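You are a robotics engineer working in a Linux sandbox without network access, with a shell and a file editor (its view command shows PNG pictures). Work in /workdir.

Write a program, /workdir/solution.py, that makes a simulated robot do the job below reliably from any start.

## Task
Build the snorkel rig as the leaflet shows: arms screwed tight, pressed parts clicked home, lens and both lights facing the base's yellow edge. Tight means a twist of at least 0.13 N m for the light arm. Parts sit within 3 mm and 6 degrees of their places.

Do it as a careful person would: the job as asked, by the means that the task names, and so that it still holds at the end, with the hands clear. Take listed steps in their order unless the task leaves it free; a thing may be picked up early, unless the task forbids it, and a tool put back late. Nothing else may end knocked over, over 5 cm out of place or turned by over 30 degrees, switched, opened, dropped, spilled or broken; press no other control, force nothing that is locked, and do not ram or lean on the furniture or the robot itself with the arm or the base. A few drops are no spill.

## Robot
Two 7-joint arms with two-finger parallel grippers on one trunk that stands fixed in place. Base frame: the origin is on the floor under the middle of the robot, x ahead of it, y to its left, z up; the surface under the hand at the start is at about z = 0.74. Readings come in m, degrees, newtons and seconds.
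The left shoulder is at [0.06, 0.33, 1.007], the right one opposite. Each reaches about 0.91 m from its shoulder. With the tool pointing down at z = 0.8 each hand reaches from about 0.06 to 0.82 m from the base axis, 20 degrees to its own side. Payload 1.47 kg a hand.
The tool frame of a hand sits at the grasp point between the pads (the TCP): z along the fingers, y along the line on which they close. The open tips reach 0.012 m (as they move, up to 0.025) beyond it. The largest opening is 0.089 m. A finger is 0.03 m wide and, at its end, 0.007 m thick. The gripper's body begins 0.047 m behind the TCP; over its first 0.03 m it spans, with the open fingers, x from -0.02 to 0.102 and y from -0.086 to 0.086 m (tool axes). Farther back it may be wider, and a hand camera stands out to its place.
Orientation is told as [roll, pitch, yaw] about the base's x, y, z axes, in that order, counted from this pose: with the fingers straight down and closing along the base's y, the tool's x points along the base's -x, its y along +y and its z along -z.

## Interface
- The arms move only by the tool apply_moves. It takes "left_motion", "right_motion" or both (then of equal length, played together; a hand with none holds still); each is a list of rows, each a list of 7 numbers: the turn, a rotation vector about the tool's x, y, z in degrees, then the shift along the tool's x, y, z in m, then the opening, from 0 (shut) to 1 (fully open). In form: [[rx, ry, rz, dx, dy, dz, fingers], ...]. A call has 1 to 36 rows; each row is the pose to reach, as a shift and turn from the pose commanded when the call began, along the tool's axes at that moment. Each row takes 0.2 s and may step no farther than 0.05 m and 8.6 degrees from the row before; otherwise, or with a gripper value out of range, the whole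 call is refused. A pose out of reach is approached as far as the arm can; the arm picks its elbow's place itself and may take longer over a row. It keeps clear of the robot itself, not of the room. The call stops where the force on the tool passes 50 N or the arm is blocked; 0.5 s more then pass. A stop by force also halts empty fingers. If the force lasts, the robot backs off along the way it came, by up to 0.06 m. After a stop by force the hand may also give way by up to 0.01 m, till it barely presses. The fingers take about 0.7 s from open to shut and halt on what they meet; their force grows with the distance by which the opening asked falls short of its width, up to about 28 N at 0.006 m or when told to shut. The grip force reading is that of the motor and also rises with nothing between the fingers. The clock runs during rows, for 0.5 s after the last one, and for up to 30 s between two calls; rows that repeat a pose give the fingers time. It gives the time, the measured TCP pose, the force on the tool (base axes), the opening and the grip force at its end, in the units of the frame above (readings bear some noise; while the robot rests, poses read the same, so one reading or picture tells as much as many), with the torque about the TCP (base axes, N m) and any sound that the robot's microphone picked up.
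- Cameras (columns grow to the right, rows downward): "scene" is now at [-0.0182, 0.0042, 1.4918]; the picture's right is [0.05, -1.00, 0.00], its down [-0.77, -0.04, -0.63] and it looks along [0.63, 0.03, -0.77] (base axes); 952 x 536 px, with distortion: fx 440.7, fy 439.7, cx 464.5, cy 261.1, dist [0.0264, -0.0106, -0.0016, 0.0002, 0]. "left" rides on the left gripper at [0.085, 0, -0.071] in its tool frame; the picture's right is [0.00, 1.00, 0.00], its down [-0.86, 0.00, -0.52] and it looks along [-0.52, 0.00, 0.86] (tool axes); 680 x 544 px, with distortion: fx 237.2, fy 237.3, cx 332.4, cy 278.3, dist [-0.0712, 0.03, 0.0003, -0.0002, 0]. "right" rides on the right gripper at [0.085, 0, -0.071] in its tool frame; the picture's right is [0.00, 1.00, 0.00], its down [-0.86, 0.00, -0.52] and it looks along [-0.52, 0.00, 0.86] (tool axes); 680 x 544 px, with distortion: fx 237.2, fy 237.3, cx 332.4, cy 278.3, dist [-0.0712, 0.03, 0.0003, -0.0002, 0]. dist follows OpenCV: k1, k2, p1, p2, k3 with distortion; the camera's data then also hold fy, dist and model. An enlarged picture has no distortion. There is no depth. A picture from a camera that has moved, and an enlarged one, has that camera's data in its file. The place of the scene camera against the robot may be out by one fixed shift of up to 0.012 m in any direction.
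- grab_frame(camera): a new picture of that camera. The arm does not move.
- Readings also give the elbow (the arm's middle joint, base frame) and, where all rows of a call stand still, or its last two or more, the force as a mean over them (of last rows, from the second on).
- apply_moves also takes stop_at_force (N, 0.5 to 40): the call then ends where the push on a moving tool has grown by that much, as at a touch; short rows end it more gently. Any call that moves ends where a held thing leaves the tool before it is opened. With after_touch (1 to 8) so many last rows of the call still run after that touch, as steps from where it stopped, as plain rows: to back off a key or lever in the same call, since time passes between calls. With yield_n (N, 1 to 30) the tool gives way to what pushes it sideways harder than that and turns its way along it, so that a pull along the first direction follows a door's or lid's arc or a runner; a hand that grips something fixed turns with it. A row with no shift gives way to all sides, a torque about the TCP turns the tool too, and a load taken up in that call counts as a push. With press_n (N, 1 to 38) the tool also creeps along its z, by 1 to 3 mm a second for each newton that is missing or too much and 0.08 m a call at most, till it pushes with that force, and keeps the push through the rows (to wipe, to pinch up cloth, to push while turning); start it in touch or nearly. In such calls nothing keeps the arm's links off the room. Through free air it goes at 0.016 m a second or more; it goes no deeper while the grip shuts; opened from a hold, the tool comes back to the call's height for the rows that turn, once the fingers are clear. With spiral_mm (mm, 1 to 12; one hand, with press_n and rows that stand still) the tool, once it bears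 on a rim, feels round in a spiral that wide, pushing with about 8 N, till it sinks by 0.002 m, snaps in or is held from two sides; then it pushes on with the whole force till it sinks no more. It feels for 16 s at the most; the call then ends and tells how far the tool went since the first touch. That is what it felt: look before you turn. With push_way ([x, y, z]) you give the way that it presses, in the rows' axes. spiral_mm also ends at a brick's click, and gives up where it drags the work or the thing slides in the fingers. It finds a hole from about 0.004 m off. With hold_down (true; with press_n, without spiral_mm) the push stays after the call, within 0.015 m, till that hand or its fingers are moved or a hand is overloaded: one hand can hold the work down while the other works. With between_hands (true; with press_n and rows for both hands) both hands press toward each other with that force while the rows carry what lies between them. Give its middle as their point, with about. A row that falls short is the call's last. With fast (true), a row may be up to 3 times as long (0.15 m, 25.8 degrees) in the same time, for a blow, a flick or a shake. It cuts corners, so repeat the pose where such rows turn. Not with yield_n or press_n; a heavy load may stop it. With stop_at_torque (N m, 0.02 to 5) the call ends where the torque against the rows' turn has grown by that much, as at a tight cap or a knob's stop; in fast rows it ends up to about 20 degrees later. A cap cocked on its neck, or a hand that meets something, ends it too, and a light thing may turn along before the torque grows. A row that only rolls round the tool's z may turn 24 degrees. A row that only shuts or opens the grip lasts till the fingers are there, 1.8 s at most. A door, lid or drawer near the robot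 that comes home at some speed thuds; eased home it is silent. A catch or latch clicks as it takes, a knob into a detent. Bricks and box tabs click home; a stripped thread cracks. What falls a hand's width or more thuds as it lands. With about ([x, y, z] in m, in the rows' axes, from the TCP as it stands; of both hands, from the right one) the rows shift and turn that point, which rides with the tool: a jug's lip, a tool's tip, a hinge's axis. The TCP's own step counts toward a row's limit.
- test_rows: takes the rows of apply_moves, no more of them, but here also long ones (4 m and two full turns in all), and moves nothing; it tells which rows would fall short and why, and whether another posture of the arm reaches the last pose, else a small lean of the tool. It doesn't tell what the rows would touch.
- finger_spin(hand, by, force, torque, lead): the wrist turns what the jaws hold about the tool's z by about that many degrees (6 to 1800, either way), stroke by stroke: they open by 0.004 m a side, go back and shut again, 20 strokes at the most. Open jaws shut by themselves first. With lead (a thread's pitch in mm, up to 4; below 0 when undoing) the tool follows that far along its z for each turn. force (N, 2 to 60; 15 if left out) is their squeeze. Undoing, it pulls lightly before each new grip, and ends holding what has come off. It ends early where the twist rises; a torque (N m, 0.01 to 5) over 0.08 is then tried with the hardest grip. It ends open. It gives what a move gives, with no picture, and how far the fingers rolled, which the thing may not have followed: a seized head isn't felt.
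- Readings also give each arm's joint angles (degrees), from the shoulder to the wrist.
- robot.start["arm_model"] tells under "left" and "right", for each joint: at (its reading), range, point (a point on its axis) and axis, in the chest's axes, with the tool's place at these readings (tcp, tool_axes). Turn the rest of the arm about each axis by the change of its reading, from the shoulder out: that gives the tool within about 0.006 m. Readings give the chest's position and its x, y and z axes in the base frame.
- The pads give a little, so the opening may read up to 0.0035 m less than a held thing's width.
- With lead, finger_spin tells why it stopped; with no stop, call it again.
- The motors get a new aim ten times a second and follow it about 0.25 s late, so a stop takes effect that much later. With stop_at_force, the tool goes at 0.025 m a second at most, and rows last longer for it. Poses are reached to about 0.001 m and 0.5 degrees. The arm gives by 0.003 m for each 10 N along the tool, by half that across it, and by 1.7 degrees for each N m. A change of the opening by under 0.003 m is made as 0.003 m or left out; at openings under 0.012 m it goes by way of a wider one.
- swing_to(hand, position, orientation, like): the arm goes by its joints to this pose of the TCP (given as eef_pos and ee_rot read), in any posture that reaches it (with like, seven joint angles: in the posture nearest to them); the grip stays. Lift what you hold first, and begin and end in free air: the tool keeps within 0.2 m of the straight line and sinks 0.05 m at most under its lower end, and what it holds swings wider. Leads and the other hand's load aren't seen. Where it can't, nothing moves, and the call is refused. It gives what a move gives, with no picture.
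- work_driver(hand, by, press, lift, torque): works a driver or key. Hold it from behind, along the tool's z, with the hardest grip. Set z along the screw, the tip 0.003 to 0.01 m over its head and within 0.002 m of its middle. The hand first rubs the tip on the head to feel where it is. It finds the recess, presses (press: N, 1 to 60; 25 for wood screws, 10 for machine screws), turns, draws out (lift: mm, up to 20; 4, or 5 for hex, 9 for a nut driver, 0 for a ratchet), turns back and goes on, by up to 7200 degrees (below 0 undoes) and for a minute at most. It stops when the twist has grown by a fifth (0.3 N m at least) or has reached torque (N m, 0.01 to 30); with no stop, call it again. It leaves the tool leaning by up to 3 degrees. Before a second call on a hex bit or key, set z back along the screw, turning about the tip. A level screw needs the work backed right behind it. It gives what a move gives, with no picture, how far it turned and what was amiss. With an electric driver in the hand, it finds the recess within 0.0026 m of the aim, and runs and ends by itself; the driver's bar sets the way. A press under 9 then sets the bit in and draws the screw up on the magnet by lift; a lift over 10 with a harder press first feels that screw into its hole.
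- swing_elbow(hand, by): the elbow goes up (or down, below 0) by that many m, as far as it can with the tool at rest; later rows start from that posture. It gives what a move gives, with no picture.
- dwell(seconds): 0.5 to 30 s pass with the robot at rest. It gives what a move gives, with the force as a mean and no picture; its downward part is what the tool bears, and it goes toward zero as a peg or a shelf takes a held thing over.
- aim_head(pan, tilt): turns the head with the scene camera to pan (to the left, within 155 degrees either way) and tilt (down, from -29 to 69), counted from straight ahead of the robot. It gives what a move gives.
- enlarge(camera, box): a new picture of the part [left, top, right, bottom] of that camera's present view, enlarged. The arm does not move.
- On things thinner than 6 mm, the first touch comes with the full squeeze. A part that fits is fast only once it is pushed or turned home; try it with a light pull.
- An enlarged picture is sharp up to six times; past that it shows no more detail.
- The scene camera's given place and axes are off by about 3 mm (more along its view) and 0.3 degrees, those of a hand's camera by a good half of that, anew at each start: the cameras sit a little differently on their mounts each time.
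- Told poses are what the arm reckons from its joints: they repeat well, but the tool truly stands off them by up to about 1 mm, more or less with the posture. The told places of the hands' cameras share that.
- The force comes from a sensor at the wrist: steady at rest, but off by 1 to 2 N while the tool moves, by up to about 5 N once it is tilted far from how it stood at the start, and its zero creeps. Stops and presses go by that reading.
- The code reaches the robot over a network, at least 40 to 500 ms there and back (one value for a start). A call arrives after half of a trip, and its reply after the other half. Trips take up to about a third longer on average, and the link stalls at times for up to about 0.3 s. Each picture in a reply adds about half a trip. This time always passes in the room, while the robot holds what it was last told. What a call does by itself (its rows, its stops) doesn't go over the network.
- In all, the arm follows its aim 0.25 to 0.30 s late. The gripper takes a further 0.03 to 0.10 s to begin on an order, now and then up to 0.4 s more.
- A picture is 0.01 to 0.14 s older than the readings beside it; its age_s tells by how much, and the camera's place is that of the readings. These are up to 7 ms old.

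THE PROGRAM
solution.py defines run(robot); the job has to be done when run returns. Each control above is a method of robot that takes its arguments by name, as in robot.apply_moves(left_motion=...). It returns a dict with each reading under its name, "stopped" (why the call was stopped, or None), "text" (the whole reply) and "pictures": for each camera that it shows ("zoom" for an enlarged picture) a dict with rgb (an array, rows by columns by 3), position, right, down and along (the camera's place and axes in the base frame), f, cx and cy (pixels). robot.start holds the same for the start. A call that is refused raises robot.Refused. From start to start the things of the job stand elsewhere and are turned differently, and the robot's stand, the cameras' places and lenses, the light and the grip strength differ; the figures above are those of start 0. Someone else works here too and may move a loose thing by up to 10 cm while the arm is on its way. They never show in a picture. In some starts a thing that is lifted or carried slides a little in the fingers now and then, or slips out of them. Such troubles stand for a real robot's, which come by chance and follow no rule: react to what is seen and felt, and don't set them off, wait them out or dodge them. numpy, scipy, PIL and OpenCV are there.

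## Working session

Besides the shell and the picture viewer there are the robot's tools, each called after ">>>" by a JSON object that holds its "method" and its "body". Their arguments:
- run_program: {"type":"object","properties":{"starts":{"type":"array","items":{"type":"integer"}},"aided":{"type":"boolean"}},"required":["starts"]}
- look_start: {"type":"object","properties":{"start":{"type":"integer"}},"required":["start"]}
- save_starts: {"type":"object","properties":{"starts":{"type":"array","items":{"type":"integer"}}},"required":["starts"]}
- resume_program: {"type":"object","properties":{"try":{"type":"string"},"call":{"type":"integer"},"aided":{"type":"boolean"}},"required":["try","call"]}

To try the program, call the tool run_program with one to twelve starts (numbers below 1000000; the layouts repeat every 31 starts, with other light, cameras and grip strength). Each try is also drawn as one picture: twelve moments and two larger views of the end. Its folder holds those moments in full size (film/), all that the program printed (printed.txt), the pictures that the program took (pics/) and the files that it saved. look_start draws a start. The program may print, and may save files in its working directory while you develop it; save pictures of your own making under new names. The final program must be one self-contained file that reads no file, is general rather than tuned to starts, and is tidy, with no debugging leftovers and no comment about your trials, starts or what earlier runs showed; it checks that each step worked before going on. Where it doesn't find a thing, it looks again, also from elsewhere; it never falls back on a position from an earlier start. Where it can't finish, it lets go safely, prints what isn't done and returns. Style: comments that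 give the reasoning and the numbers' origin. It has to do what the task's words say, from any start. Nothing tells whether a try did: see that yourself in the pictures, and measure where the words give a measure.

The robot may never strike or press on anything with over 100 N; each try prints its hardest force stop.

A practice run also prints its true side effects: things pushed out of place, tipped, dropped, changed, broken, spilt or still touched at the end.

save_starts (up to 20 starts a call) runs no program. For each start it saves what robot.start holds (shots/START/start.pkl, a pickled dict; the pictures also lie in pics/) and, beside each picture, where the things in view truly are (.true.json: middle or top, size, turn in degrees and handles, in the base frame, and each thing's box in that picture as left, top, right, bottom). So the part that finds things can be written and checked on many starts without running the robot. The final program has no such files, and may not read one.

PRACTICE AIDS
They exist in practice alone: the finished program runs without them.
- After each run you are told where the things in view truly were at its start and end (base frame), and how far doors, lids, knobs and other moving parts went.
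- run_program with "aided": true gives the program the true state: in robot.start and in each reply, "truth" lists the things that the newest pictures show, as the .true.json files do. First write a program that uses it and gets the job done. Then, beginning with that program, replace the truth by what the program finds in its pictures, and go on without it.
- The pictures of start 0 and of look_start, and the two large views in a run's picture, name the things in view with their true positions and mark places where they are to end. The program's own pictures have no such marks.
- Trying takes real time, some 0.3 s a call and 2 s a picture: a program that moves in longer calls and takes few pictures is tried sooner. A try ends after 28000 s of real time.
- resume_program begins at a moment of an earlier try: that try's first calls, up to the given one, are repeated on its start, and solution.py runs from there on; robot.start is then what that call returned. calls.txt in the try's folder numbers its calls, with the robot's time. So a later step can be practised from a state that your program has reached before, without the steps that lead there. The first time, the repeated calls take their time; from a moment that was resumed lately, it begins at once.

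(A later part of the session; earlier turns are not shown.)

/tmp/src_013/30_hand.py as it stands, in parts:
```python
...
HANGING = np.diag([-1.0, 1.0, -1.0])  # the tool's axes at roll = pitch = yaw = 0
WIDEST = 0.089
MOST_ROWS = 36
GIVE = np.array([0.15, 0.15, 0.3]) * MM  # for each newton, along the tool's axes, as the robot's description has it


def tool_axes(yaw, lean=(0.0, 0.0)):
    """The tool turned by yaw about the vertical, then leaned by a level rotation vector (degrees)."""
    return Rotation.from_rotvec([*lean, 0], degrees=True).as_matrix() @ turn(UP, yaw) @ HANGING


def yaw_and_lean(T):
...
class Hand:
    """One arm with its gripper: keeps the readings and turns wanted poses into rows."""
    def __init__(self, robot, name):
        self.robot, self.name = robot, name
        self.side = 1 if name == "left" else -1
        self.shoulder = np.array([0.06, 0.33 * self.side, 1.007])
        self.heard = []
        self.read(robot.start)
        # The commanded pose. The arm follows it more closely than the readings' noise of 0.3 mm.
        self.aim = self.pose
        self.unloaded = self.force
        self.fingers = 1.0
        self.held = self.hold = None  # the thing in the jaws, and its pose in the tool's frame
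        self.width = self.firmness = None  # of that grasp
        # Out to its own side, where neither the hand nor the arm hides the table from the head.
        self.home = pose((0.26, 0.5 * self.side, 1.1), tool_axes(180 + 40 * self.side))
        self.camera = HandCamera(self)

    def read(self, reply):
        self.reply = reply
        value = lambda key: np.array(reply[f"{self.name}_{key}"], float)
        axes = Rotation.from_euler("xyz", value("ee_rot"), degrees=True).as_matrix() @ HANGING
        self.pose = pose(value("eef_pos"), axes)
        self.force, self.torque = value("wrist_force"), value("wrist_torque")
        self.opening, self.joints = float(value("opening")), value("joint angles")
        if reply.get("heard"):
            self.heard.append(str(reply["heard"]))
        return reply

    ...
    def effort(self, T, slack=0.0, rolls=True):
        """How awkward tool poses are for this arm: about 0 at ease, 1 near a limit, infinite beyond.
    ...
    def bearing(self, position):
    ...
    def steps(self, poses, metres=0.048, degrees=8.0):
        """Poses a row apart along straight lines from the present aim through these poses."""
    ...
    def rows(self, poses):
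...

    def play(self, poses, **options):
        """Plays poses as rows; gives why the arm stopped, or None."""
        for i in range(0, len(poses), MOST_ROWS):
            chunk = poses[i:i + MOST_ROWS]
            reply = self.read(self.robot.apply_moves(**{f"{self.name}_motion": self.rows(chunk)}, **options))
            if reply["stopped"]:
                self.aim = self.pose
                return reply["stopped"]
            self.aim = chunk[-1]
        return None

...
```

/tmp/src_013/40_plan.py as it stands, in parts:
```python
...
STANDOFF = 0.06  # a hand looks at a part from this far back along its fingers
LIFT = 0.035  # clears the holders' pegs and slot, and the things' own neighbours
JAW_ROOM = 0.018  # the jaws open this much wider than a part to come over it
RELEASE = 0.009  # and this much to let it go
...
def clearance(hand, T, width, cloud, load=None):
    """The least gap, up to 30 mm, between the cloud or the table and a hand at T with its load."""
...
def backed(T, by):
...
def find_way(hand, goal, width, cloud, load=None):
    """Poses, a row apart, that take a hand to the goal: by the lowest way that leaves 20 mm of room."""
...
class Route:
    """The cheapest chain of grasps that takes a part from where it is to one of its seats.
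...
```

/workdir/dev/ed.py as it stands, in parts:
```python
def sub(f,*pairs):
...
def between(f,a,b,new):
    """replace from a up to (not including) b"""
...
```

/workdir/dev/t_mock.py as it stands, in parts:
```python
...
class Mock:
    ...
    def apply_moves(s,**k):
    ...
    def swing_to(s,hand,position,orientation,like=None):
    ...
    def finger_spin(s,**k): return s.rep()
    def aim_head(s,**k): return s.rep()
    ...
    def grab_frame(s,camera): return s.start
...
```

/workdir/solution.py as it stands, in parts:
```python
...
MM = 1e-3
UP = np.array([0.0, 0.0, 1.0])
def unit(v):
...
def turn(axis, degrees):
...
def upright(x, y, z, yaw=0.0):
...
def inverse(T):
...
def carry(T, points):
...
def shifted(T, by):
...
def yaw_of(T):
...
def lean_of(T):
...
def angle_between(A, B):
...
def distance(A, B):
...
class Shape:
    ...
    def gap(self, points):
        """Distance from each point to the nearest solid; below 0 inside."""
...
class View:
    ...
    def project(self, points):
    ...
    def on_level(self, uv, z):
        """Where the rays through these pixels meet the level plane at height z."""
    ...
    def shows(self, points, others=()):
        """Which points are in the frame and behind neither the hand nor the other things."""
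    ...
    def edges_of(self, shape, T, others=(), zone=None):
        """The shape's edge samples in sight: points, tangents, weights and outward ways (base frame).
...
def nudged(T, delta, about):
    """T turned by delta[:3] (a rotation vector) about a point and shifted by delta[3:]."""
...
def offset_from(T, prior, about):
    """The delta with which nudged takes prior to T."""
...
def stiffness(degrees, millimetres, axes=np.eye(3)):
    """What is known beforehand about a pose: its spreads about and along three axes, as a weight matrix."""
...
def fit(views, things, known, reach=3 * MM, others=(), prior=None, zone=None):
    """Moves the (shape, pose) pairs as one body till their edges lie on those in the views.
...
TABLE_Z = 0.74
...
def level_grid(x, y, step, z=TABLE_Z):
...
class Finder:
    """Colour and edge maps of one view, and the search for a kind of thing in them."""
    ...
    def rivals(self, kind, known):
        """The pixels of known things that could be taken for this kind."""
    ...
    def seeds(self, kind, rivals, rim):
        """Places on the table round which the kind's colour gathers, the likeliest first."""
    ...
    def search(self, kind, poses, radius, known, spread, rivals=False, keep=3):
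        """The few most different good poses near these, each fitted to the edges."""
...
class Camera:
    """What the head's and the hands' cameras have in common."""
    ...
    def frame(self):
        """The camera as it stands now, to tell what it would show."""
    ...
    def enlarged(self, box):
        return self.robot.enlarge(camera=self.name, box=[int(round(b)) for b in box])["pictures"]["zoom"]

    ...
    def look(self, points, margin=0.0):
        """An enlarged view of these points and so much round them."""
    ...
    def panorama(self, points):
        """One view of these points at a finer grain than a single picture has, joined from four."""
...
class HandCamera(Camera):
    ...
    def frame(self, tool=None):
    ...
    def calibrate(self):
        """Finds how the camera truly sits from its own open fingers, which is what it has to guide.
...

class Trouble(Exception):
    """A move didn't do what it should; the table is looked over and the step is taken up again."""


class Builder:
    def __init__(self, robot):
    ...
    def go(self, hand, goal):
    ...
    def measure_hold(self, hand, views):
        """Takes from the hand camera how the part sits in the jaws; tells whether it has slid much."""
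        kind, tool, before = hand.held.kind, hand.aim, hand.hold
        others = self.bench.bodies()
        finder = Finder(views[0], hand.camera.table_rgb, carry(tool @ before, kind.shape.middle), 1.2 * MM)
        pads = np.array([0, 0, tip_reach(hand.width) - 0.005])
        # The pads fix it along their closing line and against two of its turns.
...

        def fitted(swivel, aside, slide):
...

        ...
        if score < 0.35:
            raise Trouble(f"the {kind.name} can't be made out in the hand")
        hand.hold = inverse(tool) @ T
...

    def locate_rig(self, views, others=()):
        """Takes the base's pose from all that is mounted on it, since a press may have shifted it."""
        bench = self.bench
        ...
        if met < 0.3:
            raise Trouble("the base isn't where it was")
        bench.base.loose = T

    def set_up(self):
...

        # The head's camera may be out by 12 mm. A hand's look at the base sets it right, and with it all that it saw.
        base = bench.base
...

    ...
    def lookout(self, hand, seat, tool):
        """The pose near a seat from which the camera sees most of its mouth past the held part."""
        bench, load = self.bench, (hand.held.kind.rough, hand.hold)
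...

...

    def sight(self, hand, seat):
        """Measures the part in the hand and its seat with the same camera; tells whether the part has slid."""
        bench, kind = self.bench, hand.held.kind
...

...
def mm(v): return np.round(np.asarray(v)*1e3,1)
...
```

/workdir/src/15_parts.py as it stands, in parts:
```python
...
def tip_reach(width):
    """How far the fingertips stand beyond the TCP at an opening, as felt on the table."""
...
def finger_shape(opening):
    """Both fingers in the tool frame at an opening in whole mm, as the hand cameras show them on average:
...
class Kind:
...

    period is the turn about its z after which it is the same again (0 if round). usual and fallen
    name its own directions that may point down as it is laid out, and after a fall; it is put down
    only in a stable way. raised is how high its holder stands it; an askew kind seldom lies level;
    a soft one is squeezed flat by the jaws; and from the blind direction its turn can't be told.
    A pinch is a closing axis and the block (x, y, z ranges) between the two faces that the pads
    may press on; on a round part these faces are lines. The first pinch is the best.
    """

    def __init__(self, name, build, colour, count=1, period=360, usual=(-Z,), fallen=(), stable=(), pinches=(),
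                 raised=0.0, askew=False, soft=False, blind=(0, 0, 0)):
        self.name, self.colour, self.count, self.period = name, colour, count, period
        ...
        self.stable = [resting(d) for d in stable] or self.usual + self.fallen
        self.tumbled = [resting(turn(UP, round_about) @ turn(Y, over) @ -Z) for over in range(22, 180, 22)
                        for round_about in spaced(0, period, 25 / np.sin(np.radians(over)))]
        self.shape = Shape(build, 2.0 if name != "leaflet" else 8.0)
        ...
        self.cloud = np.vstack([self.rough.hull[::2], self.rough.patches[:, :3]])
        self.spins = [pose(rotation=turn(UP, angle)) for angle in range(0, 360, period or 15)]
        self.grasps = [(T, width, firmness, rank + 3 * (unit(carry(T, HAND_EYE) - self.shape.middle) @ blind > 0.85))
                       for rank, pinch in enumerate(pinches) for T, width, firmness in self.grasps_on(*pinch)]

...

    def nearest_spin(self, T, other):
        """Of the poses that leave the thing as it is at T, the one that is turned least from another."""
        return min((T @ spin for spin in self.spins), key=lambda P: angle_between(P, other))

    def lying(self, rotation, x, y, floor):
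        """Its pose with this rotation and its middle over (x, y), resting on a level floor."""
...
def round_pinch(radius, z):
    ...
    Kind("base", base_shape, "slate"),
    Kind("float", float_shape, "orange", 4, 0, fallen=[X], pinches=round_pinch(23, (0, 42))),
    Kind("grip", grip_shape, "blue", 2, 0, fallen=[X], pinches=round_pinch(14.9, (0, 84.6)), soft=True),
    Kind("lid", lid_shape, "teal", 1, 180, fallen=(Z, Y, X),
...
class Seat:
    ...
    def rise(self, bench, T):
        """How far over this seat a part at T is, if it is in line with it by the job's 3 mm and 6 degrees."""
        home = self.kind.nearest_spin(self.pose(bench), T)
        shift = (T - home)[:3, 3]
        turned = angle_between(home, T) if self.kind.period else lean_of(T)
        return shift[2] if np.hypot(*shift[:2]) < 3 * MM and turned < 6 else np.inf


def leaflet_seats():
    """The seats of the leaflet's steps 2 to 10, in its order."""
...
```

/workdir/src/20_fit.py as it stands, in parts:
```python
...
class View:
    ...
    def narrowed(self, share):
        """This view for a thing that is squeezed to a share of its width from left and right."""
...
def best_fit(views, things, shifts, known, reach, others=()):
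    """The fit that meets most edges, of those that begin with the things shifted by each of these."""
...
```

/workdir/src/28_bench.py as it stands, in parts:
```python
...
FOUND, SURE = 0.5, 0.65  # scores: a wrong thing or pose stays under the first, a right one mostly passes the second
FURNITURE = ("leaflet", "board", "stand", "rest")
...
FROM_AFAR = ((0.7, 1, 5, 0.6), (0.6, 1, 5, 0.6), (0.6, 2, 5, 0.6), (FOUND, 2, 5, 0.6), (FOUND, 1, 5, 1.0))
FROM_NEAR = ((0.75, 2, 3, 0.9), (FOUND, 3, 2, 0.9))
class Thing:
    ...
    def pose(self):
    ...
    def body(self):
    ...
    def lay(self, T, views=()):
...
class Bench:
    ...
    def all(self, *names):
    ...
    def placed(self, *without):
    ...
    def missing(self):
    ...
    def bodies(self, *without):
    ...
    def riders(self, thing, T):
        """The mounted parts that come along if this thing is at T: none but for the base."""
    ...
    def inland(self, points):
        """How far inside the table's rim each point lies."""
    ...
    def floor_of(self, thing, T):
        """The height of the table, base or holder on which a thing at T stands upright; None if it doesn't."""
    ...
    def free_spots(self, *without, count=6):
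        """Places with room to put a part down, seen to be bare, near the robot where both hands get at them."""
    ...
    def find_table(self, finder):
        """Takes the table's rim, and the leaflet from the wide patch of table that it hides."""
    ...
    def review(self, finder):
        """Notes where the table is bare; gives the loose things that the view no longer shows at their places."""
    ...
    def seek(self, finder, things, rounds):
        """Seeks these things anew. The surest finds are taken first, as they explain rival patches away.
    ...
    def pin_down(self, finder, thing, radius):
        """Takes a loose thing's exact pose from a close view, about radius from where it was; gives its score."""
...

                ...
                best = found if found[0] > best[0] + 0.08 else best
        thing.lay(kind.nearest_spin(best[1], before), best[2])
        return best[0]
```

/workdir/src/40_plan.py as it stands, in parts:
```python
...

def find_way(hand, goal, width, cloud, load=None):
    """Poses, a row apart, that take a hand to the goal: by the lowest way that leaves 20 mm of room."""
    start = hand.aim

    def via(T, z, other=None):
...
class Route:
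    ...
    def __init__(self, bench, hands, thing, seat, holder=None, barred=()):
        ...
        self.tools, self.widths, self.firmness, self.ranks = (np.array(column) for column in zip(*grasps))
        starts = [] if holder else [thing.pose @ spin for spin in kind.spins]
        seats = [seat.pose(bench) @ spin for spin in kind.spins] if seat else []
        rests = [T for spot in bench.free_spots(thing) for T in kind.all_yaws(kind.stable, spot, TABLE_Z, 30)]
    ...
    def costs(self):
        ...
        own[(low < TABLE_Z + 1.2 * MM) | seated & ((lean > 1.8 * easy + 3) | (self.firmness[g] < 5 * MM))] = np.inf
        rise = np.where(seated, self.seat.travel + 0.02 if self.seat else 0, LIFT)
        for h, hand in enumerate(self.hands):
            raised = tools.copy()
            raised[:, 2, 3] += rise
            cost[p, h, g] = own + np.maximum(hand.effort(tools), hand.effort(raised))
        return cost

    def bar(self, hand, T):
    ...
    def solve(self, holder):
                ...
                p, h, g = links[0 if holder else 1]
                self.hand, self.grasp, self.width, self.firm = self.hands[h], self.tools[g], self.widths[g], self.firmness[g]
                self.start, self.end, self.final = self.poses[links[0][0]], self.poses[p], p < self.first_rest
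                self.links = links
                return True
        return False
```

```bash
cd /workdir; cat > /tmp/e2.py <<'EOF'
exec(open('/workdir/dev/ed.py').read())
f='src/15_parts.py'
sub(f,
'''    period is the turn about its z after which it is the same again (0 if round). usual and fallen
    name its own directions that may point down as it is laid out, and after a fall; it is put down
    only in a stable way. raised is how high its holder stands it; an askew kind seldom lies level;
    a soft one is squeezed flat by the jaws; and from the blind direction its turn can't be told.
''','''    period is the turn about its z after which it is the same again (0 if round); a tube is also the
    same upside down. usual and fallen name its own directions that may point down as it is laid out,
    and after a fall; it is put down only in a stable way. raised is how high its holder stands it; an
    askew kind seldom lies level; a soft one gives in the jaws; from the blind side its turn can't be told.
''',
'''raised=0.0, askew=False''','''raised=0.0, tube=False, askew=False''',
'''for angle in range(0, 360, period or 15)]
''','''for angle in range(0, 360, period or 15)]
        self.alike = self.spins + [pose((0, 0, self.shape.top), turn(X, 180)) @ spin for spin in self.spins if tube]
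''',
'''for over in range(22, 180, 22)
''','''for over in range(22, 90 if tube else 180, 22)
''',
'''    def nearest_spin(self, T, other):''','''    def nearest_alike(self, T, other):''',
'''        return min((T @ spin for spin in self.spins), key=lambda P: angle_between(P, other))''',
'''        return min((T @ same for same in self.alike), key=lambda P: angle_between(P, other))''',
'''pinches=round_pinch(23, (0, 42))),''','''pinches=round_pinch(23, (0, 42)), tube=True),''',
'''(0, 84.6)), soft=True),''','''(0, 84.6)), tube=True, soft=True),''',
'''        home = self.kind.nearest_spin(self.pose(bench), T)
        shift = (T - home)[:3, 3]
''','''        home = self.pose(bench)
        T = self.kind.nearest_alike(T, home)
        shift = (T - home)[:3, 3]
''')
sub('src/28_bench.py','kind.nearest_spin','kind.nearest_alike')
sub('dev/t_pin.py','nearest_spin','nearest_alike')

f='src/30_hand.py'
sub(f,'''def tool_axes(yaw''','''class Trouble(Exception):
    """A move didn't do what it should; the table is looked over and the step is taken up again."""


def tool_axes(yaw''',
'''MOST_ROWS = 36
''','''MOST_ROWS = 36
HOME_JOINTS = np.array([-140.0, 55, 145, 127, -30, 100, 35])  # elbow up and out, each joint well inside its range
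''',
'''        self.heard = []
        self.read(robot.start)
''','''        self.clicked = False
        self.read(robot.start)
''',
'''        self.home = pose((0.26, 0.5 * self.side, 1.1), tool_axes(180 + 40 * self.side))''',
'''        self.home = pose((0.32, 0.53 * self.side, 1.1), tool_axes(180 + 40 * self.side))''',
'''        self.reply = reply
        value = lambda key: np.array(reply[f"{self.name}_{key}"], float)
''','''        def value(key):
            return np.array(reply[f"{self.name}_{key}"], float)
''',
'''        self.force, self.torque = value("wrist_force"), value("wrist_torque")
        self.opening, self.joints = float(value("opening")), value("joint angles")
        if reply.get("heard"):
            self.heard.append(str(reply["heard"]))
''','''        self.force, self.opening, self.joints = value("wrist_force"), float(value("opening")), value("joint angles")
        self.clicked |= bool(re.search("snap|click", str(reply.get("heard"))))
''')
between(f,'    def play(self',None,'''    def reaches(self, poses):
        """Whether the arm, from its present posture, could follow these poses to within 8 mm and 3 degrees."""
        poses = poses[::-1][::-(-len(poses) // MOST_ROWS)][::-1]
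        text = self.robot.test_rows(**{f"{self.name}_motion": self.rows(poses)})["text"]
        return all(float(metres) < 0.008 and float(degrees) < 3
                   for metres, degrees in re.findall(r"short by ([\\d.]+) m and ([\\d.]+) degrees", text))

    def play(self, poses, **options):
        """Plays poses as rows; gives why the arm stopped, or None. Jaws that close right up have lost their part."""
        stopped = None
        for i in range(0, len(poses), MOST_ROWS):
            chunk = poses[i:i + MOST_ROWS]
            stopped = self.read(self.robot.apply_moves(**{f"{self.name}_motion": self.rows(chunk)}, **options))["stopped"]
            self.aim = self.pose if stopped else chunk[-1]
            if self.held and self.opening < 0.5 * self.width:
                thing, self.held = self.held, None
                thing.last = self.pose[:3, 3]
                raise Trouble(f"the {thing.kind.name} slipped out of the hand")
            if stopped:
                break
        return stopped

    def follow(self, poses):
        """Goes through free air by poses a row apart and comes to rest; tells whether it got there.

        An arm that falls short doesn't stop the call, so only the readings tell.
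        """
        for i in range(0, len(poses), MOST_ROWS - 1):
            stretch = poses[i:i + MOST_ROWS - 1]
            for attempt in itertools.count():
                if self.play([*stretch, stretch[-1]]):
                    raise Trouble(f"the {self.name} hand was stopped on its way")
                if distance(self.pose, self.aim) < 2 * MM and angle_between(self.pose, self.aim) < 1.5:
                    break
                self.aim = self.pose
                stretch = self.steps(stretch[-1:])
                if attempt == 2 or len(stretch) > 4:
                    return False
        return True

    def move(self, *poses, metres=0.048):
        if not self.follow(self.steps(poses, metres)):
            raise Trouble(f"the {self.name} arm doesn't reach")

    def feel(self, by, metres=0.002, force=4):
        """Shifts straight by a vector till the hand touches something; tells whether it did.

        A stop comes 0.25 s late, so at 2 mm a row a touch of 4 N peaks at some 12 N.
        """
        start, n = self.aim, max(1, int(np.ceil(np.linalg.norm(by) / metres)))
        stopped = self.play([shifted(start, by * t) for t in np.arange(1, n + 1) / n], stop_at_force=force)
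        if stopped and "row's line" in stopped:
            self.aim = shifted(start, unit(by) * (unit(by) @ (self.pose - start)[:3, 3]))
        return bool(stopped)

    def grope(self, by, metres):
        """As feel, but a touch counts only if it comes again, since the force reading jitters on the move."""
        goal = self.aim[:3, 3] + by
        for attempt in range(4):
            before = self.aim
            if not self.feel(goal - before[:3, 3], 0.002 if attempt % 2 else metres):
                return False
            if attempt and distance(before, self.aim) < 1.2 * MM:
                break
        return True

    def load(self):
        return self.force - self.unloaded

    def bear(self, push):
        """One step toward pushing straight down with this force.

        A plain push would also shove sideways by half as much, since the arm gives unevenly.
        """
        axes = self.aim[:3, :3]
        self.play([shifted(self.aim, axes @ (GIVE * ((self.load() - push * UP) @ axes)))] * 2)

    def set_opening(self, width):
        fingers = float(np.clip(width / WIDEST, 0, 1))
        if fingers != self.fingers or abs(width - self.opening) > 3 * MM:
            self.fingers = fingers
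            self.play([self.aim])

    def swing_home(self):
        """Goes home by the joints, which also undoes a posture that has drifted toward their limits."""
        angles = Rotation.from_matrix(self.home[:3, :3] @ HANGING).as_euler("xyz", degrees=True)
        with contextlib.suppress(self.robot.Refused):
            self.read(self.robot.swing_to(hand=self.name, position=self.home[:3, 3].tolist(),
                                          orientation=angles.tolist(), like=HOME_JOINTS.tolist()))
            self.aim = self.pose
        if distance(self.aim, self.home) > 0.02:
            self.move(self.home)

    def spin(self, degrees):
        """Turns what the jaws hold on its thread till it is tight; gives how far, and whether it is."""
        reply = self.read(self.robot.finger_spin(hand=self.name, by=degrees, lead=np.copysign(THREAD_LEAD, degrees),
                                                 torque=TWIST))
        self.aim = self.pose
        return "torque" in str(reply["stopped"])
''')
sub(f,'''as the robot's description has it

''','''as the robot's description has it
THREAD_LEAD = 1.25  # mm a turn, as on the posts' 8 mm threads
TWIST = 0.19  # N m: safely over the 0.13 asked for, and under what the pads can hold

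''','''till it is tight; gives how far, and whether it is."""''','''by up to so many degrees; tells whether it came tight."""''')

f='src/40_plan.py'
sub(f,'''def find_way(hand, goal, width, cloud, load=None):
    """Poses, a row apart, that take a hand to the goal: by the lowest way that leaves 20 mm of room."""
    start = hand.aim
''','''def find_way(hand, goal, cloud):
    """Poses, a row apart, that take a hand to the goal by the lowest way that leaves 20 mm of room.

    Failing that it is the roomiest way, and None if each would come within 4 mm of something.
    """
    start, width, load = hand.aim, hand.opening, hand.held and (hand.held.kind.rough, hand.hold)
''',
'''[thing.pose @ spin for spin in kind.spins]
''','''[thing.pose @ same for same in kind.alike]
''',
'''        rise = np.where(seated, self.seat.travel + 0.02 if self.seat else 0, LIFT)
        for h, hand in enumerate(self.hands):
            raised = tools.copy()
            raised[:, 2, 3] += rise
            cost[p, h, g] = own + np.maximum(hand.effort(tools), hand.effort(raised))
''','''        raised = tools.copy()
        raised[:, 2, 3] += np.where(seated, self.seat.travel + 0.02 if self.seat else 0, LIFT)
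        for h, hand in enumerate(self.hands):
            cost[p, h, g] = own + np.max([hand.effort(T) for T in (tools, raised, backed(tools, STANDOFF))], 0)
''',
'''                self.links = links
''','',
'''                self.hand, self.grasp, self.width, self.firm = self.hands[h], self.tools[g], self.widths[g], self.firmness[g]
''','''                self.hand, self.grasp = self.hands[h], self.tools[g]
                self.width, self.firm = self.widths[g], self.firmness[g]
''')
EOF
python3 /tmp/e2.py
cat > src/50_work.py <<'EOF'
# ----------------------------------------------------------------------------------------------
# The work
# ----------------------------------------------------------------------------------------------

CATCH = 3 * MM  # a catch holds a part up by under 2 mm, a rim that it has missed by over 5 mm
ATTEMPTS = 8  # at one seat; a slip or a moved part costs one each


class Builder:
    def __init__(self, robot):
        self.robot, self.bench = robot, Bench()
        self.hands = [Hand(robot, name) for name in ("left", "right")]
        self.head = self.last_overview = None
        self.barred = []  # (hand, tool pose) pairs that have failed for the present seat

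    # ---- Moving about

    def travel(self, hand, goal, purpose):
        """Takes a hand through free air to a pose, once the other is home; tells whether it got there.

        If it doesn't, or couldn't go on to the pose that is the purpose of it, that one is barred.
        """
        self.park(hand)
        poses = find_way(hand, goal, self.bench.cloud())
        if poses and hand.reaches([*poses, purpose]) and hand.follow(poses):
            return True
        self.barred.append((hand, purpose))
        return False

    def park(self, but=None):
        for hand in self.hands:
            if hand is not but and distance(hand.aim, hand.home) > 0.02:
                poses = find_way(hand, hand.home, self.bench.cloud())
                arrived = poses and hand.follow(poses)
                if not arrived and hand.aim[2, 3] < hand.home[2, 3]:
                    hand.grope((hand.home[2, 3] - hand.aim[2, 3]) * UP, 0.005)
                if not arrived or np.abs(hand.joints - HOME_JOINTS).max() > 45:
                    hand.swing_home()

    def hover(self, points, hands=None):
        """Brings an empty hand's camera to where it looks down on these points; gives that hand, or None."""
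        middle, cloud = points.mean(0), self.bench.cloud()
        tall = [body for body in self.bench.bodies() if body[0].gap(carry(inverse(body[1]), [middle])) > 0.01]
        options = []
        for hand, roll, height, nearer in itertools.product(hands or self.hands, range(-120, 121, 30),
                                                            (0.1, 0.16, 0.24), (0, 0.06, 0.12)):
            axes = tool_axes(hand.bearing(middle) + 180 + roll)
            inward = unit((hand.shoulder - middle) * (1, 1, 0))
            T = pose(middle + height * UP - 0.04 * axes[:, 0] + nearer * inward, axes)
            if np.isfinite(hand.effort(T)):
                unseen = 1 - hand.camera.frame(T).shows(points[::max(1, len(points) // 40)], tall).mean()
                options.append((hand.effort(T) + 8 * (height + nearer) + 4 * unseen, hand, T))
        roomy = (option for option in sorted(options, key=first) if clearance(*option[1:], WIDEST, cloud) > 0.02)
        for _, hand, T in itertools.islice(roomy, 0, 20, 4):
            hand.set_opening(WIDEST)
            if self.travel(hand, T, T):
                return hand
        return None

    # ---- Looking

    def overview(self, fine):
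        """The table from the head, with both hands out of the way: in one picture, or finer in four."""
        self.park()
        zone = level_grid((0.2, 1.11), (-0.75, 0.76), 0.1).reshape(-1, 3)
        if self.bench.rim is not None:
            zone = np.vstack([np.c_[self.bench.rim, np.full(4, z)] for z in (TABLE_Z, TABLE_Z + 0.05)])
        view = self.head.panorama(zone) if fine else self.head.look(zone)
        self.last_overview = Finder(view, self.head.table_rgb, np.array([0.6, 0, TABLE_Z]))
        return self.last_overview

    def survey(self):
        """Checks with the head that each thing is still at its place, and seeks those that aren't."""
        bench = self.bench
        sought = bench.review(self.overview(fine=False)) + bench.missing()
        if sought:
            finder, before = self.overview(fine=True), bench.base.pose
            if bench.base in sought:
                bench.seek(finder, [bench.base], FROM_AFAR)
                # With parts on it the base's two ends look alike, but a shove doesn't turn it right round.
                if angle_between(bench.base.pose, before) > 90:
                    bench.base.lay(bench.base.pose @ upright(0, 0, 0, 180))
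            bench.seek(finder, [thing for thing in sought if thing is not bench.base], FROM_AFAR)

    def inspect(self, hand, thing, radius=0.025):
        """Takes a loose thing's exact pose from the hand camera; it may be about radius from where it was."""
        middle = thing.middle
        view = hand.camera.look(carry(thing.pose, thing.kind.rough.hull), radius)
        if self.bench.pin_down(hand.camera.finder(view, middle), thing, radius) < FOUND:
            self.bench.mistaken.append((thing.kind, middle))
            thing.lay(None)
            thing.last = middle
            raise Trouble(f"the {thing.kind.name} isn't where it was")

    def hunt(self, thing, seat=None):
        """Seeks with the hands' cameras what the head can't make out: at its seat, where its colour shows,
        where it was lost, round the rig that may hide it, and then all over the table."""
        bench, kind, finder = self.bench, thing.kind, self.last_overview
        if seat and (hand := self.hover(carry(seat.pose(bench), kind.rough.hull))):
            if self.verify(hand, thing, seat, felt=False):
                return
        places = list(finder.seeds(kind, finder.rivals(kind, bench.bodies()), bench.rim)[:2])
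        places += [] if thing.last is None else [thing.last]
        places += [] if thing is bench.base else list(carry(bench.base.pose, [(0, 0.1, 0), (0, -0.1, 0)]))
        grid = level_grid((0.34, 0.8), (-0.6, 0.61), 0.2).reshape(-1, 3)
        places += sorted(grid[bench.inland(grid) > 0.04], key=lambda place: np.linalg.norm(place - (places or grid)[0]))
        for place in places:
            patch = level_grid(*[(-0.1, 0.11)] * 2, 0.05, 0).reshape(-1, 3) + (*place[:2], TABLE_Z + 0.03)
            if hand := self.hover(patch):
                bench.seek(hand.camera.finder(hand.camera.look(patch, 0.05), patch.mean(0)), [thing], FROM_NEAR)
                if thing.loose is not None:
                    return
        raise Trouble(f"the {kind.name} is nowhere to be seen")

    def measure_hold(self, hand, views=()):
        """Takes from the hand camera how the part sits in the jaws; tells whether it has slid much."""
        kind, tool, before, others = hand.held.kind, hand.aim, hand.hold, self.bench.bodies()
        views = [hand.camera.look(carry(tool @ before, kind.rough.hull), 0.015), *views]
        if kind.soft:
            fingers = [(finger_shape(round(hand.width / MM)), tool)]
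            views = [view.narrowed(hand.opening / hand.width).place(view.pose, fingers) for view in views]
        finder = hand.camera.finder(views[0], carry(tool @ before, kind.shape.middle))
        pads = np.array([0, 0, tip_reach(hand.width) - 0.005])
        # One view hardly tells how far off a small part is, so the grasp's word stands unless the part has slid;
        # even then the pads fix it along their closing line and against two of its turns.
        gripped = stiffness((0.4, 0.4, 0.7), (0.15, 0.3, 0.1), tool[:3, :3])
        sliding = stiffness((0.7, 4, 1.5), (2, 0.4, 2), tool[:3, :3])

        def fitted(spread, swivel=0, aside=0, slide=0):
            T = tool @ nudged(before, np.r_[0, np.radians(swivel), 0, aside * MM, 0, slide * MM], pads)
            T, _ = fit(views, [(kind.shape, T)], spread, 3 * MM, others)
            return finder.score(kind, T, others)[0], inverse(tool) @ T

        def beyond(hold, millimetres, degrees):
            slip = offset_from(hold, before, pads)
            return np.linalg.norm(slip[3:]) > millimetres * MM or np.linalg.norm(slip[:3]) > np.radians(degrees)

        score, hold = fitted(gripped)
        if score < 0.8 or beyond(hold, 1.5, 2):
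            slid = max((fitted(sliding, *start) for start in
                        itertools.product((0, -10, 10, -22, 22), (0, -5, 5), (0, 5, 10))), key=first)
            if slid[0] > score + (-0.02 if beyond(hold, 1.5, 2) else 0.08):
                score, hold = slid
        if score < 0.35:
            raise Trouble(f"the {kind.name} can't be made out in the hand")
        hand.hold = hold
        if beyond(hold, 3, 3):
            hand.firmness = max(hand.firmness - offset_from(hold, before, pads)[5], MM)
        return beyond(hold, 3, 3)

    def locate_rig(self, views, others):
        """Takes the base's pose from all that is mounted on it, since a press may have shifted it."""
        bench = self.bench
        flat = upright(*bench.base.pose[:2, 3], TABLE_Z, yaw_of(bench.base.pose))
        rig = [(bench.base.kind.shape, flat), *bench.riders(bench.base, flat)]
        others = [*others, *(thing.body for thing in bench.placed(bench.base) if thing.seat is None)]
        spread, best = stiffness((0.1, 0.1, 1.5), (3, 3, 0.5)), (flat, 0.0)
        # Its many parallel edges can hold a fit that is one edge out, so a poor fit is begun anew from each side.
        for good, shifts in ((1, [0 * X]), (0.62, np.array([X, -X, Y, -Y]) * 2.5 * MM),
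                             (0.45, level_grid(*[(-8 * MM, 9 * MM)] * 2, 8 * MM, 0).reshape(-1, 3))):
            if best[1] < good:
                best = max(best, best_fit(views, rig, shifts, spread, 4 * MM, others), key=lambda result: result[1])
        if best[1] < 0.3:
            raise Trouble("the base isn't where it was")
        bench.base.lay(best[0])

    def set_up(self):
        """Clears the head's view, learns where everything is, and sets the three cameras right."""
        bench, base = self.bench, self.bench.base
        for hand in self.hands:
            if self.head is None:
                hand.camera.calibrate()
                hand.move(shifted(hand.aim, UP * max(0.0, 1.05 - hand.aim[2, 3])))
                hand.swing_home()
        self.robot.aim_head(pan=0, tilt=52)
        self.head = Camera(self.robot, "scene", self.robot.grab_frame(camera="scene")["pictures"]["scene"])
        finder = self.overview(fine=True)
        bench.find_table(finder)
        bench.seek(finder, [thing for thing in bench.things if thing.kind.name != "leaflet"], FROM_AFAR)

        # The head's camera may be out by 12 mm. A hand's look at the base sets it right, and all that it saw.
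        if base.pose is None:
            self.hunt(base)
        if not (hand := self.hover(carry(base.pose, base.kind.rough.hull))):
            raise Trouble("no hand gets over the base")
        self.inspect(hand, base)
        view, told = finder.view, finder.view.pose
        shifts = level_grid(*[(-12 * MM, 13 * MM)] * 2, 6 * MM, 0).reshape(-1, 3)
        T, _ = best_fit([view], [base.body], shifts, stiffness(0.2, 8), 5 * MM, bench.bodies(base))
        true = self.head.whole.place(base.pose @ inverse(T) @ told).pose
        for thing in bench.placed(base):
            pixel = view.place(told).project(thing.middle)
            thing.lay(shifted(thing.pose, view.place(true).on_level(pixel, thing.middle[2])[0] - thing.middle))

    # ---- Taking and leaving

    def choose(self, seat):
        """The nearest part that has a route to this seat, with that route; failing that, what is in its way."""
        bench = self.bench
        loose = sorted((thing for thing in bench.all(seat.kind.name) if thing.loose is not None),
                       key=lambda thing: distance(thing.pose, seat.pose(bench)))
        near = [other for other in bench.placed(bench.base, *bench.all(*FURNITURE)) for thing in loose[:1]
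                if other.seat is None and 0 < np.linalg.norm(other.middle - thing.middle) < 0.12]
        for thing, goal in [*zip(loose, itertools.repeat(seat)), *zip(near, itertools.repeat(None))]:
            route = Route(bench, self.hands, thing, goal, barred=self.barred)
            if route.found:
                return thing, route
        self.barred = []
        raise Trouble(f"no grasp takes the {seat.kind.name} home")

    def take(self, thing, route):
        """Shuts the route's hand on a loose thing; tells whether it did, or has first to plan anew."""
        hand, kind = route.hand, thing.kind
        # How an askew thing lies takes two views to tell, and its grasp's own view may be a poor one.
        if not thing.views and self.bench.floor_of(thing, thing.pose) is None:
            points = carry(thing.pose, kind.rough.hull)
            if looker := self.hover(points, [hand]) or self.hover(points):
                self.inspect(looker, thing)
                return False
        thing.lay(route.start, thing.views)
        planned = route.start @ route.grasp
        hand.set_opening(route.width + JAW_ROOM)
        if not self.travel(hand, backed(planned, STANDOFF), planned):
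            return False
        self.inspect(hand, thing)
        grasp = thing.pose @ route.grasp
        if distance(grasp, planned) > 0.008 or angle_between(grasp, planned) > 6:
            return False
        hand.move(backed(grasp, 0.04))
        hand.unloaded = hand.force
        try:
            if hand.grope(0.0375 * grasp[:3, 2], 0.004):
                self.barred.append((hand, grasp))
                raise Trouble(f"the hand met something over the {kind.name}")
            self.inspect(hand, thing, 0.008)
            if distance(thing.pose @ route.grasp, grasp) > 0.005 or angle_between(thing.pose @ route.grasp, grasp) > 8:
                raise Trouble(f"the {kind.name} has moved")
            grasp = thing.pose @ route.grasp
            hand.play([*hand.steps([grasp]), grasp])
            if hand.load()[2] > 3:
                hand.bear(0)
            hand.set_opening(0)
            if abs(hand.opening - route.width) > min(0.005, route.width / 2):
                hand.set_opening(route.width + JAW_ROOM)
                thing.views = []
                raise Trouble(f"the jaws missed the {kind.name}")
        except Trouble:
            hand.move(backed(hand.aim, STANDOFF), metres=0.02)
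            raise
        hand.held, hand.hold = thing, inverse(hand.aim) @ thing.pose
        hand.width, hand.firmness = route.width, route.firm
        thing.lay(None)
        return True

    def lift(self, hand, least):
        """Draws the held part straight up, by least or till it is clear of all else.

        No part weighs 2 N, so with 4 N something hangs on it: then it goes back and is let go.
        """
        thing, start, cloud = hand.held, hand.aim, self.bench.cloud()
        for height in np.arange(least, least + 0.125, 0.01):
            if thing.kind.rough.gap(carry(inverse(shifted(start, height * UP) @ hand.hold), cloud)).min() > 3 * MM:
                break
        for _ in range(5):
            touched = hand.feel((start[2, 3] + height - hand.aim[2, 3]) * UP, 0.005, 4.5)
            if not touched and hand.load()[2] > -4:
                return
            if hand.load()[2] < -4:
                break
        hand.grope((start[2, 3] - hand.aim[2, 3]) * UP, 0.002)
        thing.lay(hand.aim @ hand.hold)
        self.barred.append((hand, start))
        self.let_go(hand)
        raise Trouble(f"the {thing.kind.name} is caught")

    def let_go(self, hand, room=RELEASE):
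        hand.held = None
        hand.set_opening(hand.width + room)
        hand.move(backed(hand.aim, 0.05), metres=0.015)

    def put_down(self, hand, place):
        """Stands the held thing on the table, unless it has slid so much that this has to be planned anew."""
        thing, tool = hand.held, place @ inverse(hand.hold)
        if not self.travel(hand, shifted(tool, 0.025 * UP), tool):
            return
        with contextlib.suppress(Trouble):  # what can't be made out is lowered by feel alone
            if self.measure_hold(hand):
                return
        hand.move(shifted(place @ inverse(hand.hold), 0.02 * UP), metres=0.015)
        if not hand.grope(-0.016 * UP, 0.004):
            hand.grope(-0.006 * UP, 0.001)
        thing.lay(place)
        self.let_go(hand, JAW_ROOM)
        self.inspect(hand, thing, 0.015)

    def clear_hands(self):
        """Puts down whatever is held: in a stable way if that can be done, else as it hangs."""
        for hand, attempt in itertools.product(self.hands, range(8)):
            if thing := hand.held:
                route, spots = Route(self.bench, self.hands, thing, None, hand, self.barred), self.bench.free_spots()
                if route.found:
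                    self.put_down(hand, route.end)
                elif spots:
                    place = spots[attempt % len(spots)]
                    self.put_down(hand, thing.kind.lying((hand.aim @ hand.hold)[:3, :3], *place))
        if any(hand.held for hand in self.hands):
            raise Trouble("there is nowhere to put a part down")

    # ---- Mounting

    def lookout(self, hand, seat, tool):
        """The pose near a seat from which the camera sees most of its mouth past the held part."""
        bench, load = self.bench, (hand.held.kind.rough, hand.hold)
        receiver, cloud = seat.receiver.thing if seat.receiver else bench.base, bench.cloud()
        over = shifted(tool, (seat.travel + 0.02) * UP)
        room = min(0.01, clearance(hand, over, hand.opening, cloud, load)) - MM

        def merit(T):
            if not np.isfinite(hand.effort(T)) or clearance(hand, T, hand.opening, cloud, load) < room:
                return -np.inf
            others = [(hand.held.kind.shape, T @ hand.hold), *bench.bodies(receiver)]
            points, _, weight, _ = hand.camera.frame(T).edges_of(*receiver.body, others, seat.zone(bench))
            nearest = np.linalg.norm(points[:, None] - seat.zone(bench)[0], axis=2).argmin(1)
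            return np.bincount(nearest, weight, len(seat.mouths)).min()
        ahead = unit(tool[:3, 0] * (1, 1, 0))
        return max([over, *(shifted(over, turn(UP, a) @ ahead * 0.035) for a in range(90, 271, 45))], key=merit)

    def sight(self, hand, seat):
        """Measures the part in the hand and its seat with the same camera; tells whether the part has slid."""
        bench, kind = self.bench, hand.held.kind
        mouths, span = seat.zone(bench)
        wide = hand.camera.look(carry(bench.base.pose, bench.base.kind.rough.hull), 0.01)
        close = [hand.camera.look(np.vstack([mouth - span * UP / 2, mouth]), 0.8 * span) for mouth in mouths]
        slid = self.measure_hold(hand, close)
        load = (kind.shape, hand.aim @ hand.hold)
        self.locate_rig([wide, *close], [load])
        receiver = seat.receiver.thing if seat.receiver else bench.base
        nominal = bench.base.pose @ seat.receiver.place if seat.receiver else bench.base.pose
        T, met = fit(close, [receiver.body], stiffness((0.15, 0.15, 0.5), (1, 1, 0.3)), 2 * MM,
                     [load, *bench.bodies(receiver)], nominal, seat.zone(bench))
        if met > 0.35 and seat.receiver:
            receiver.seat = inverse(bench.base.pose) @ T
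        elif met > 0.35:
            receiver.lay(T)
        return slid

    def insert(self, hand, seat, level):
        """Lowers the part till the hand is at this level; tells whether it got as far as the catch or thread.

        At the mouth a light touch stops it, and it feels round once; farther in, a snug fit may take more.
        """
        enough, may_spiral = seat.travel - 2.5 * MM if seat.fixing == "screw" else CATCH, True
        for _ in range(8):
            before = hand.pose[2, 3] - level
            entered = before < seat.mouths[0, 2] - 4 * MM
            hand.feel(-(before + 2.5 * MM) * UP, force=8 if entered else 4)
            if hand.pose[2, 3] - level < enough:
                return True
            if before - (hand.pose[2, 3] - level) > MM:
                hand.bear(0)
            elif may_spiral:
                may_spiral = False
                why = hand.play([hand.aim] * 3, press_n=8, spiral_mm=3, push_way=(-UP @ hand.aim[:3, :3]).tolist())
                if not hand.clicked and "sank" not in str(why):
                    break
            else:
                break
        return False

    def press(self, hand):
        """Presses harder step by step till the catch clicks, as push fits take 6 to 30 N; tells whether it holds."""
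        for push in (7, 13, 19, 25, 30, 34):
            if not hand.clicked:
                hand.bear(push)
        hand.bear(0)
        if hand.clicked:
            return True
        # No click was heard, so a pull has to tell; 4 N is too little to raise the base.
        hand.bear(-4)
        hand.bear(-4)
        holds = hand.load()[2] < -3
        hand.bear(0)
        return holds

    def screw(self, hand, seat, level):
        """Runs an arm down its thread; tells whether it came tight, and at the bottom."""
        axis = seat.pose(self.bench)[:3, 3]
        # The wrist turns about the tool's own axis, so that is where the arm has to be.
        if np.hypot(*hand.hold[:2, 3]) > 1.5 * MM or lean_of(hand.hold @ pose(rotation=HANGING)) > 2:
            hand.set_opening(hand.width + RELEASE)
            hand.move(pose((*axis[:2], hand.aim[2, 3]), tool_axes(yaw_and_lean(hand.aim)[0])))
        tight = any(hand.spin(1440) for _ in range(3))
        if tight and hand.pose[2, 3] - level > CATCH:
            hand.spin(-540)
            return False
        return tight

    def drive(self, hand, seat, level):
        """Takes the held part down into its seat, makes it fast and lets go; False if it sticks, still held."""
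        thing, hand.clicked = hand.held, False
        if not self.insert(hand, seat, level) or seat.fixing == "press" and not self.press(hand):
            return False
        felt = seat.fixing != "screw" or self.screw(hand, seat, level)
        thing.last = hand.aim[:3, 3]
        self.let_go(hand)
        self.verify(hand, thing, seat, felt)
        if seat.thing is None:
            raise Trouble(f"the {thing.kind.name} isn't home")
        return True

    def mount(self, hand, seat, end):
        """Puts the held part in its seat, unless it has slid so much that this has to be planned anew."""
        bench = self.bench
        spin = inverse(seat.pose(bench)) @ end
        for _ in range(3):
            tool = seat.pose(bench) @ spin @ inverse(hand.hold)
            if not self.travel(hand, self.lookout(hand, seat, tool), tool) or self.sight(hand, seat):
                return
            tool = seat.pose(bench) @ spin @ inverse(hand.hold)
            hand.move(*(shifted(tool, (seat.travel + over) * UP) for over in (0.015, 0.003)), metres=0.015)
            hand.unloaded = hand.force
            if self.drive(hand, seat, tool[2, 3]):
                return
            self.lift(hand, tool[2, 3] + seat.travel + 0.015 - hand.aim[2, 3])
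        self.barred.append((hand, tool))
        raise Trouble(f"the {seat.kind.name} doesn't go in")

    def verify(self, hand, thing, seat, felt):
        """Looks whether a part is in its seat, on its way in, or not there; tells whether it was seen.

        If it was felt to go home, a poor sight of it will do; what has to be made fast counts only then.
        """
        bench, kind = self.bench, thing.kind
        home, others = seat.pose(bench), bench.bodies(thing)
        hull = carry(home, kind.rough.hull)
        view = hand.camera.look(np.vstack([hull, hull + min(seat.travel, 0.03) * UP]), 0.012)
        finder = hand.camera.finder(view, hull.mean(0))

        def fitted(rise):
            T, _ = fit([view], [(kind.shape, shifted(home, rise * UP))], stiffness((1, 1, 3), (0.4, 0.4, 3)), 4 * MM, others)
            return finder.score(kind, T, others)[0] - 0.1 * (rise > 0), T
        score, T = fitted(0)
        if score < 0.75:
            score, T = max(map(fitted, np.arange(0, seat.travel + 0.005, 0.005)), key=first)
        if score < (0.3 if felt else FOUND):
            return False
        if seat.rise(bench, T) < 4 * MM and (felt or not seat.fixing):
            thing.seat, seat.thing = inverse(bench.base.pose) @ home, thing
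        else:
            thing.lay(T, [view])
        return True

    def fill(self, seat):
        """Brings a part to this seat, by way of the table where it has to; each turn of the loop plans anew."""
        bench, goal = self.bench, seat
        self.clear_hands()
        self.survey()
        for thing in bench.missing():
            if thing.kind is seat.kind and seat.thing is None:
                self.hunt(thing, seat)
        for _ in range(30):
            if seat.thing:
                return
            if hand := next((hand for hand in self.hands if hand.held), None):
                route = Route(bench, self.hands, hand.held, goal, hand, self.barred)
                if not route.found:
                    break
                if route.final:
                    self.mount(hand, seat, route.end)
                else:
                    self.put_down(hand, route.end)
                continue
            thing, route = self.choose(seat)
            hand, goal = route.hand, route.seat
            if self.take(thing, route):
                # A part that is already part of the way in is driven on from there.
                rise = seat.rise(bench, hand.aim @ hand.hold) if goal else np.inf
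                if rise > seat.mouths[0, 2] - 2 * MM or not self.drive(hand, seat, hand.aim[2, 3] - rise):
                    self.lift(hand, LIFT)
        if seat.thing is None:
            raise Trouble(f"no way takes the {seat.kind.name} home")

    def persist(self, step, *arguments):
        """Takes a step up again after each trouble; gives the last one if it never got through."""
        self.barred, self.bench.mistaken, trouble = [], [], None
        for _ in range(ATTEMPTS):
            try:
                return step(*arguments)
            except (Trouble, self.robot.Refused) as error:
                trouble = error
        return trouble

    def build(self):
        seats = leaflet_seats()
        trouble = self.persist(self.set_up)
        for seat in seats:
            trouble = trouble or self.persist(self.fill, seat)
        self.persist(self.clear_hands)
        self.persist(self.park)
        if trouble:
            print(f"Stopped: {trouble}. Not mounted:", ", ".join(seat.kind.name for seat in seats if not seat.thing))
        else:
            print("The snorkel rig is built.")


def run(robot):
    Builder(robot).build()
EOF
python3 dev/mkexp.py 99; python3 dev/names.py; python3 dev/names.py -u; wc -l solution.py
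```

```text
unused ['run']
unused attrs []
2173 solution.py
```

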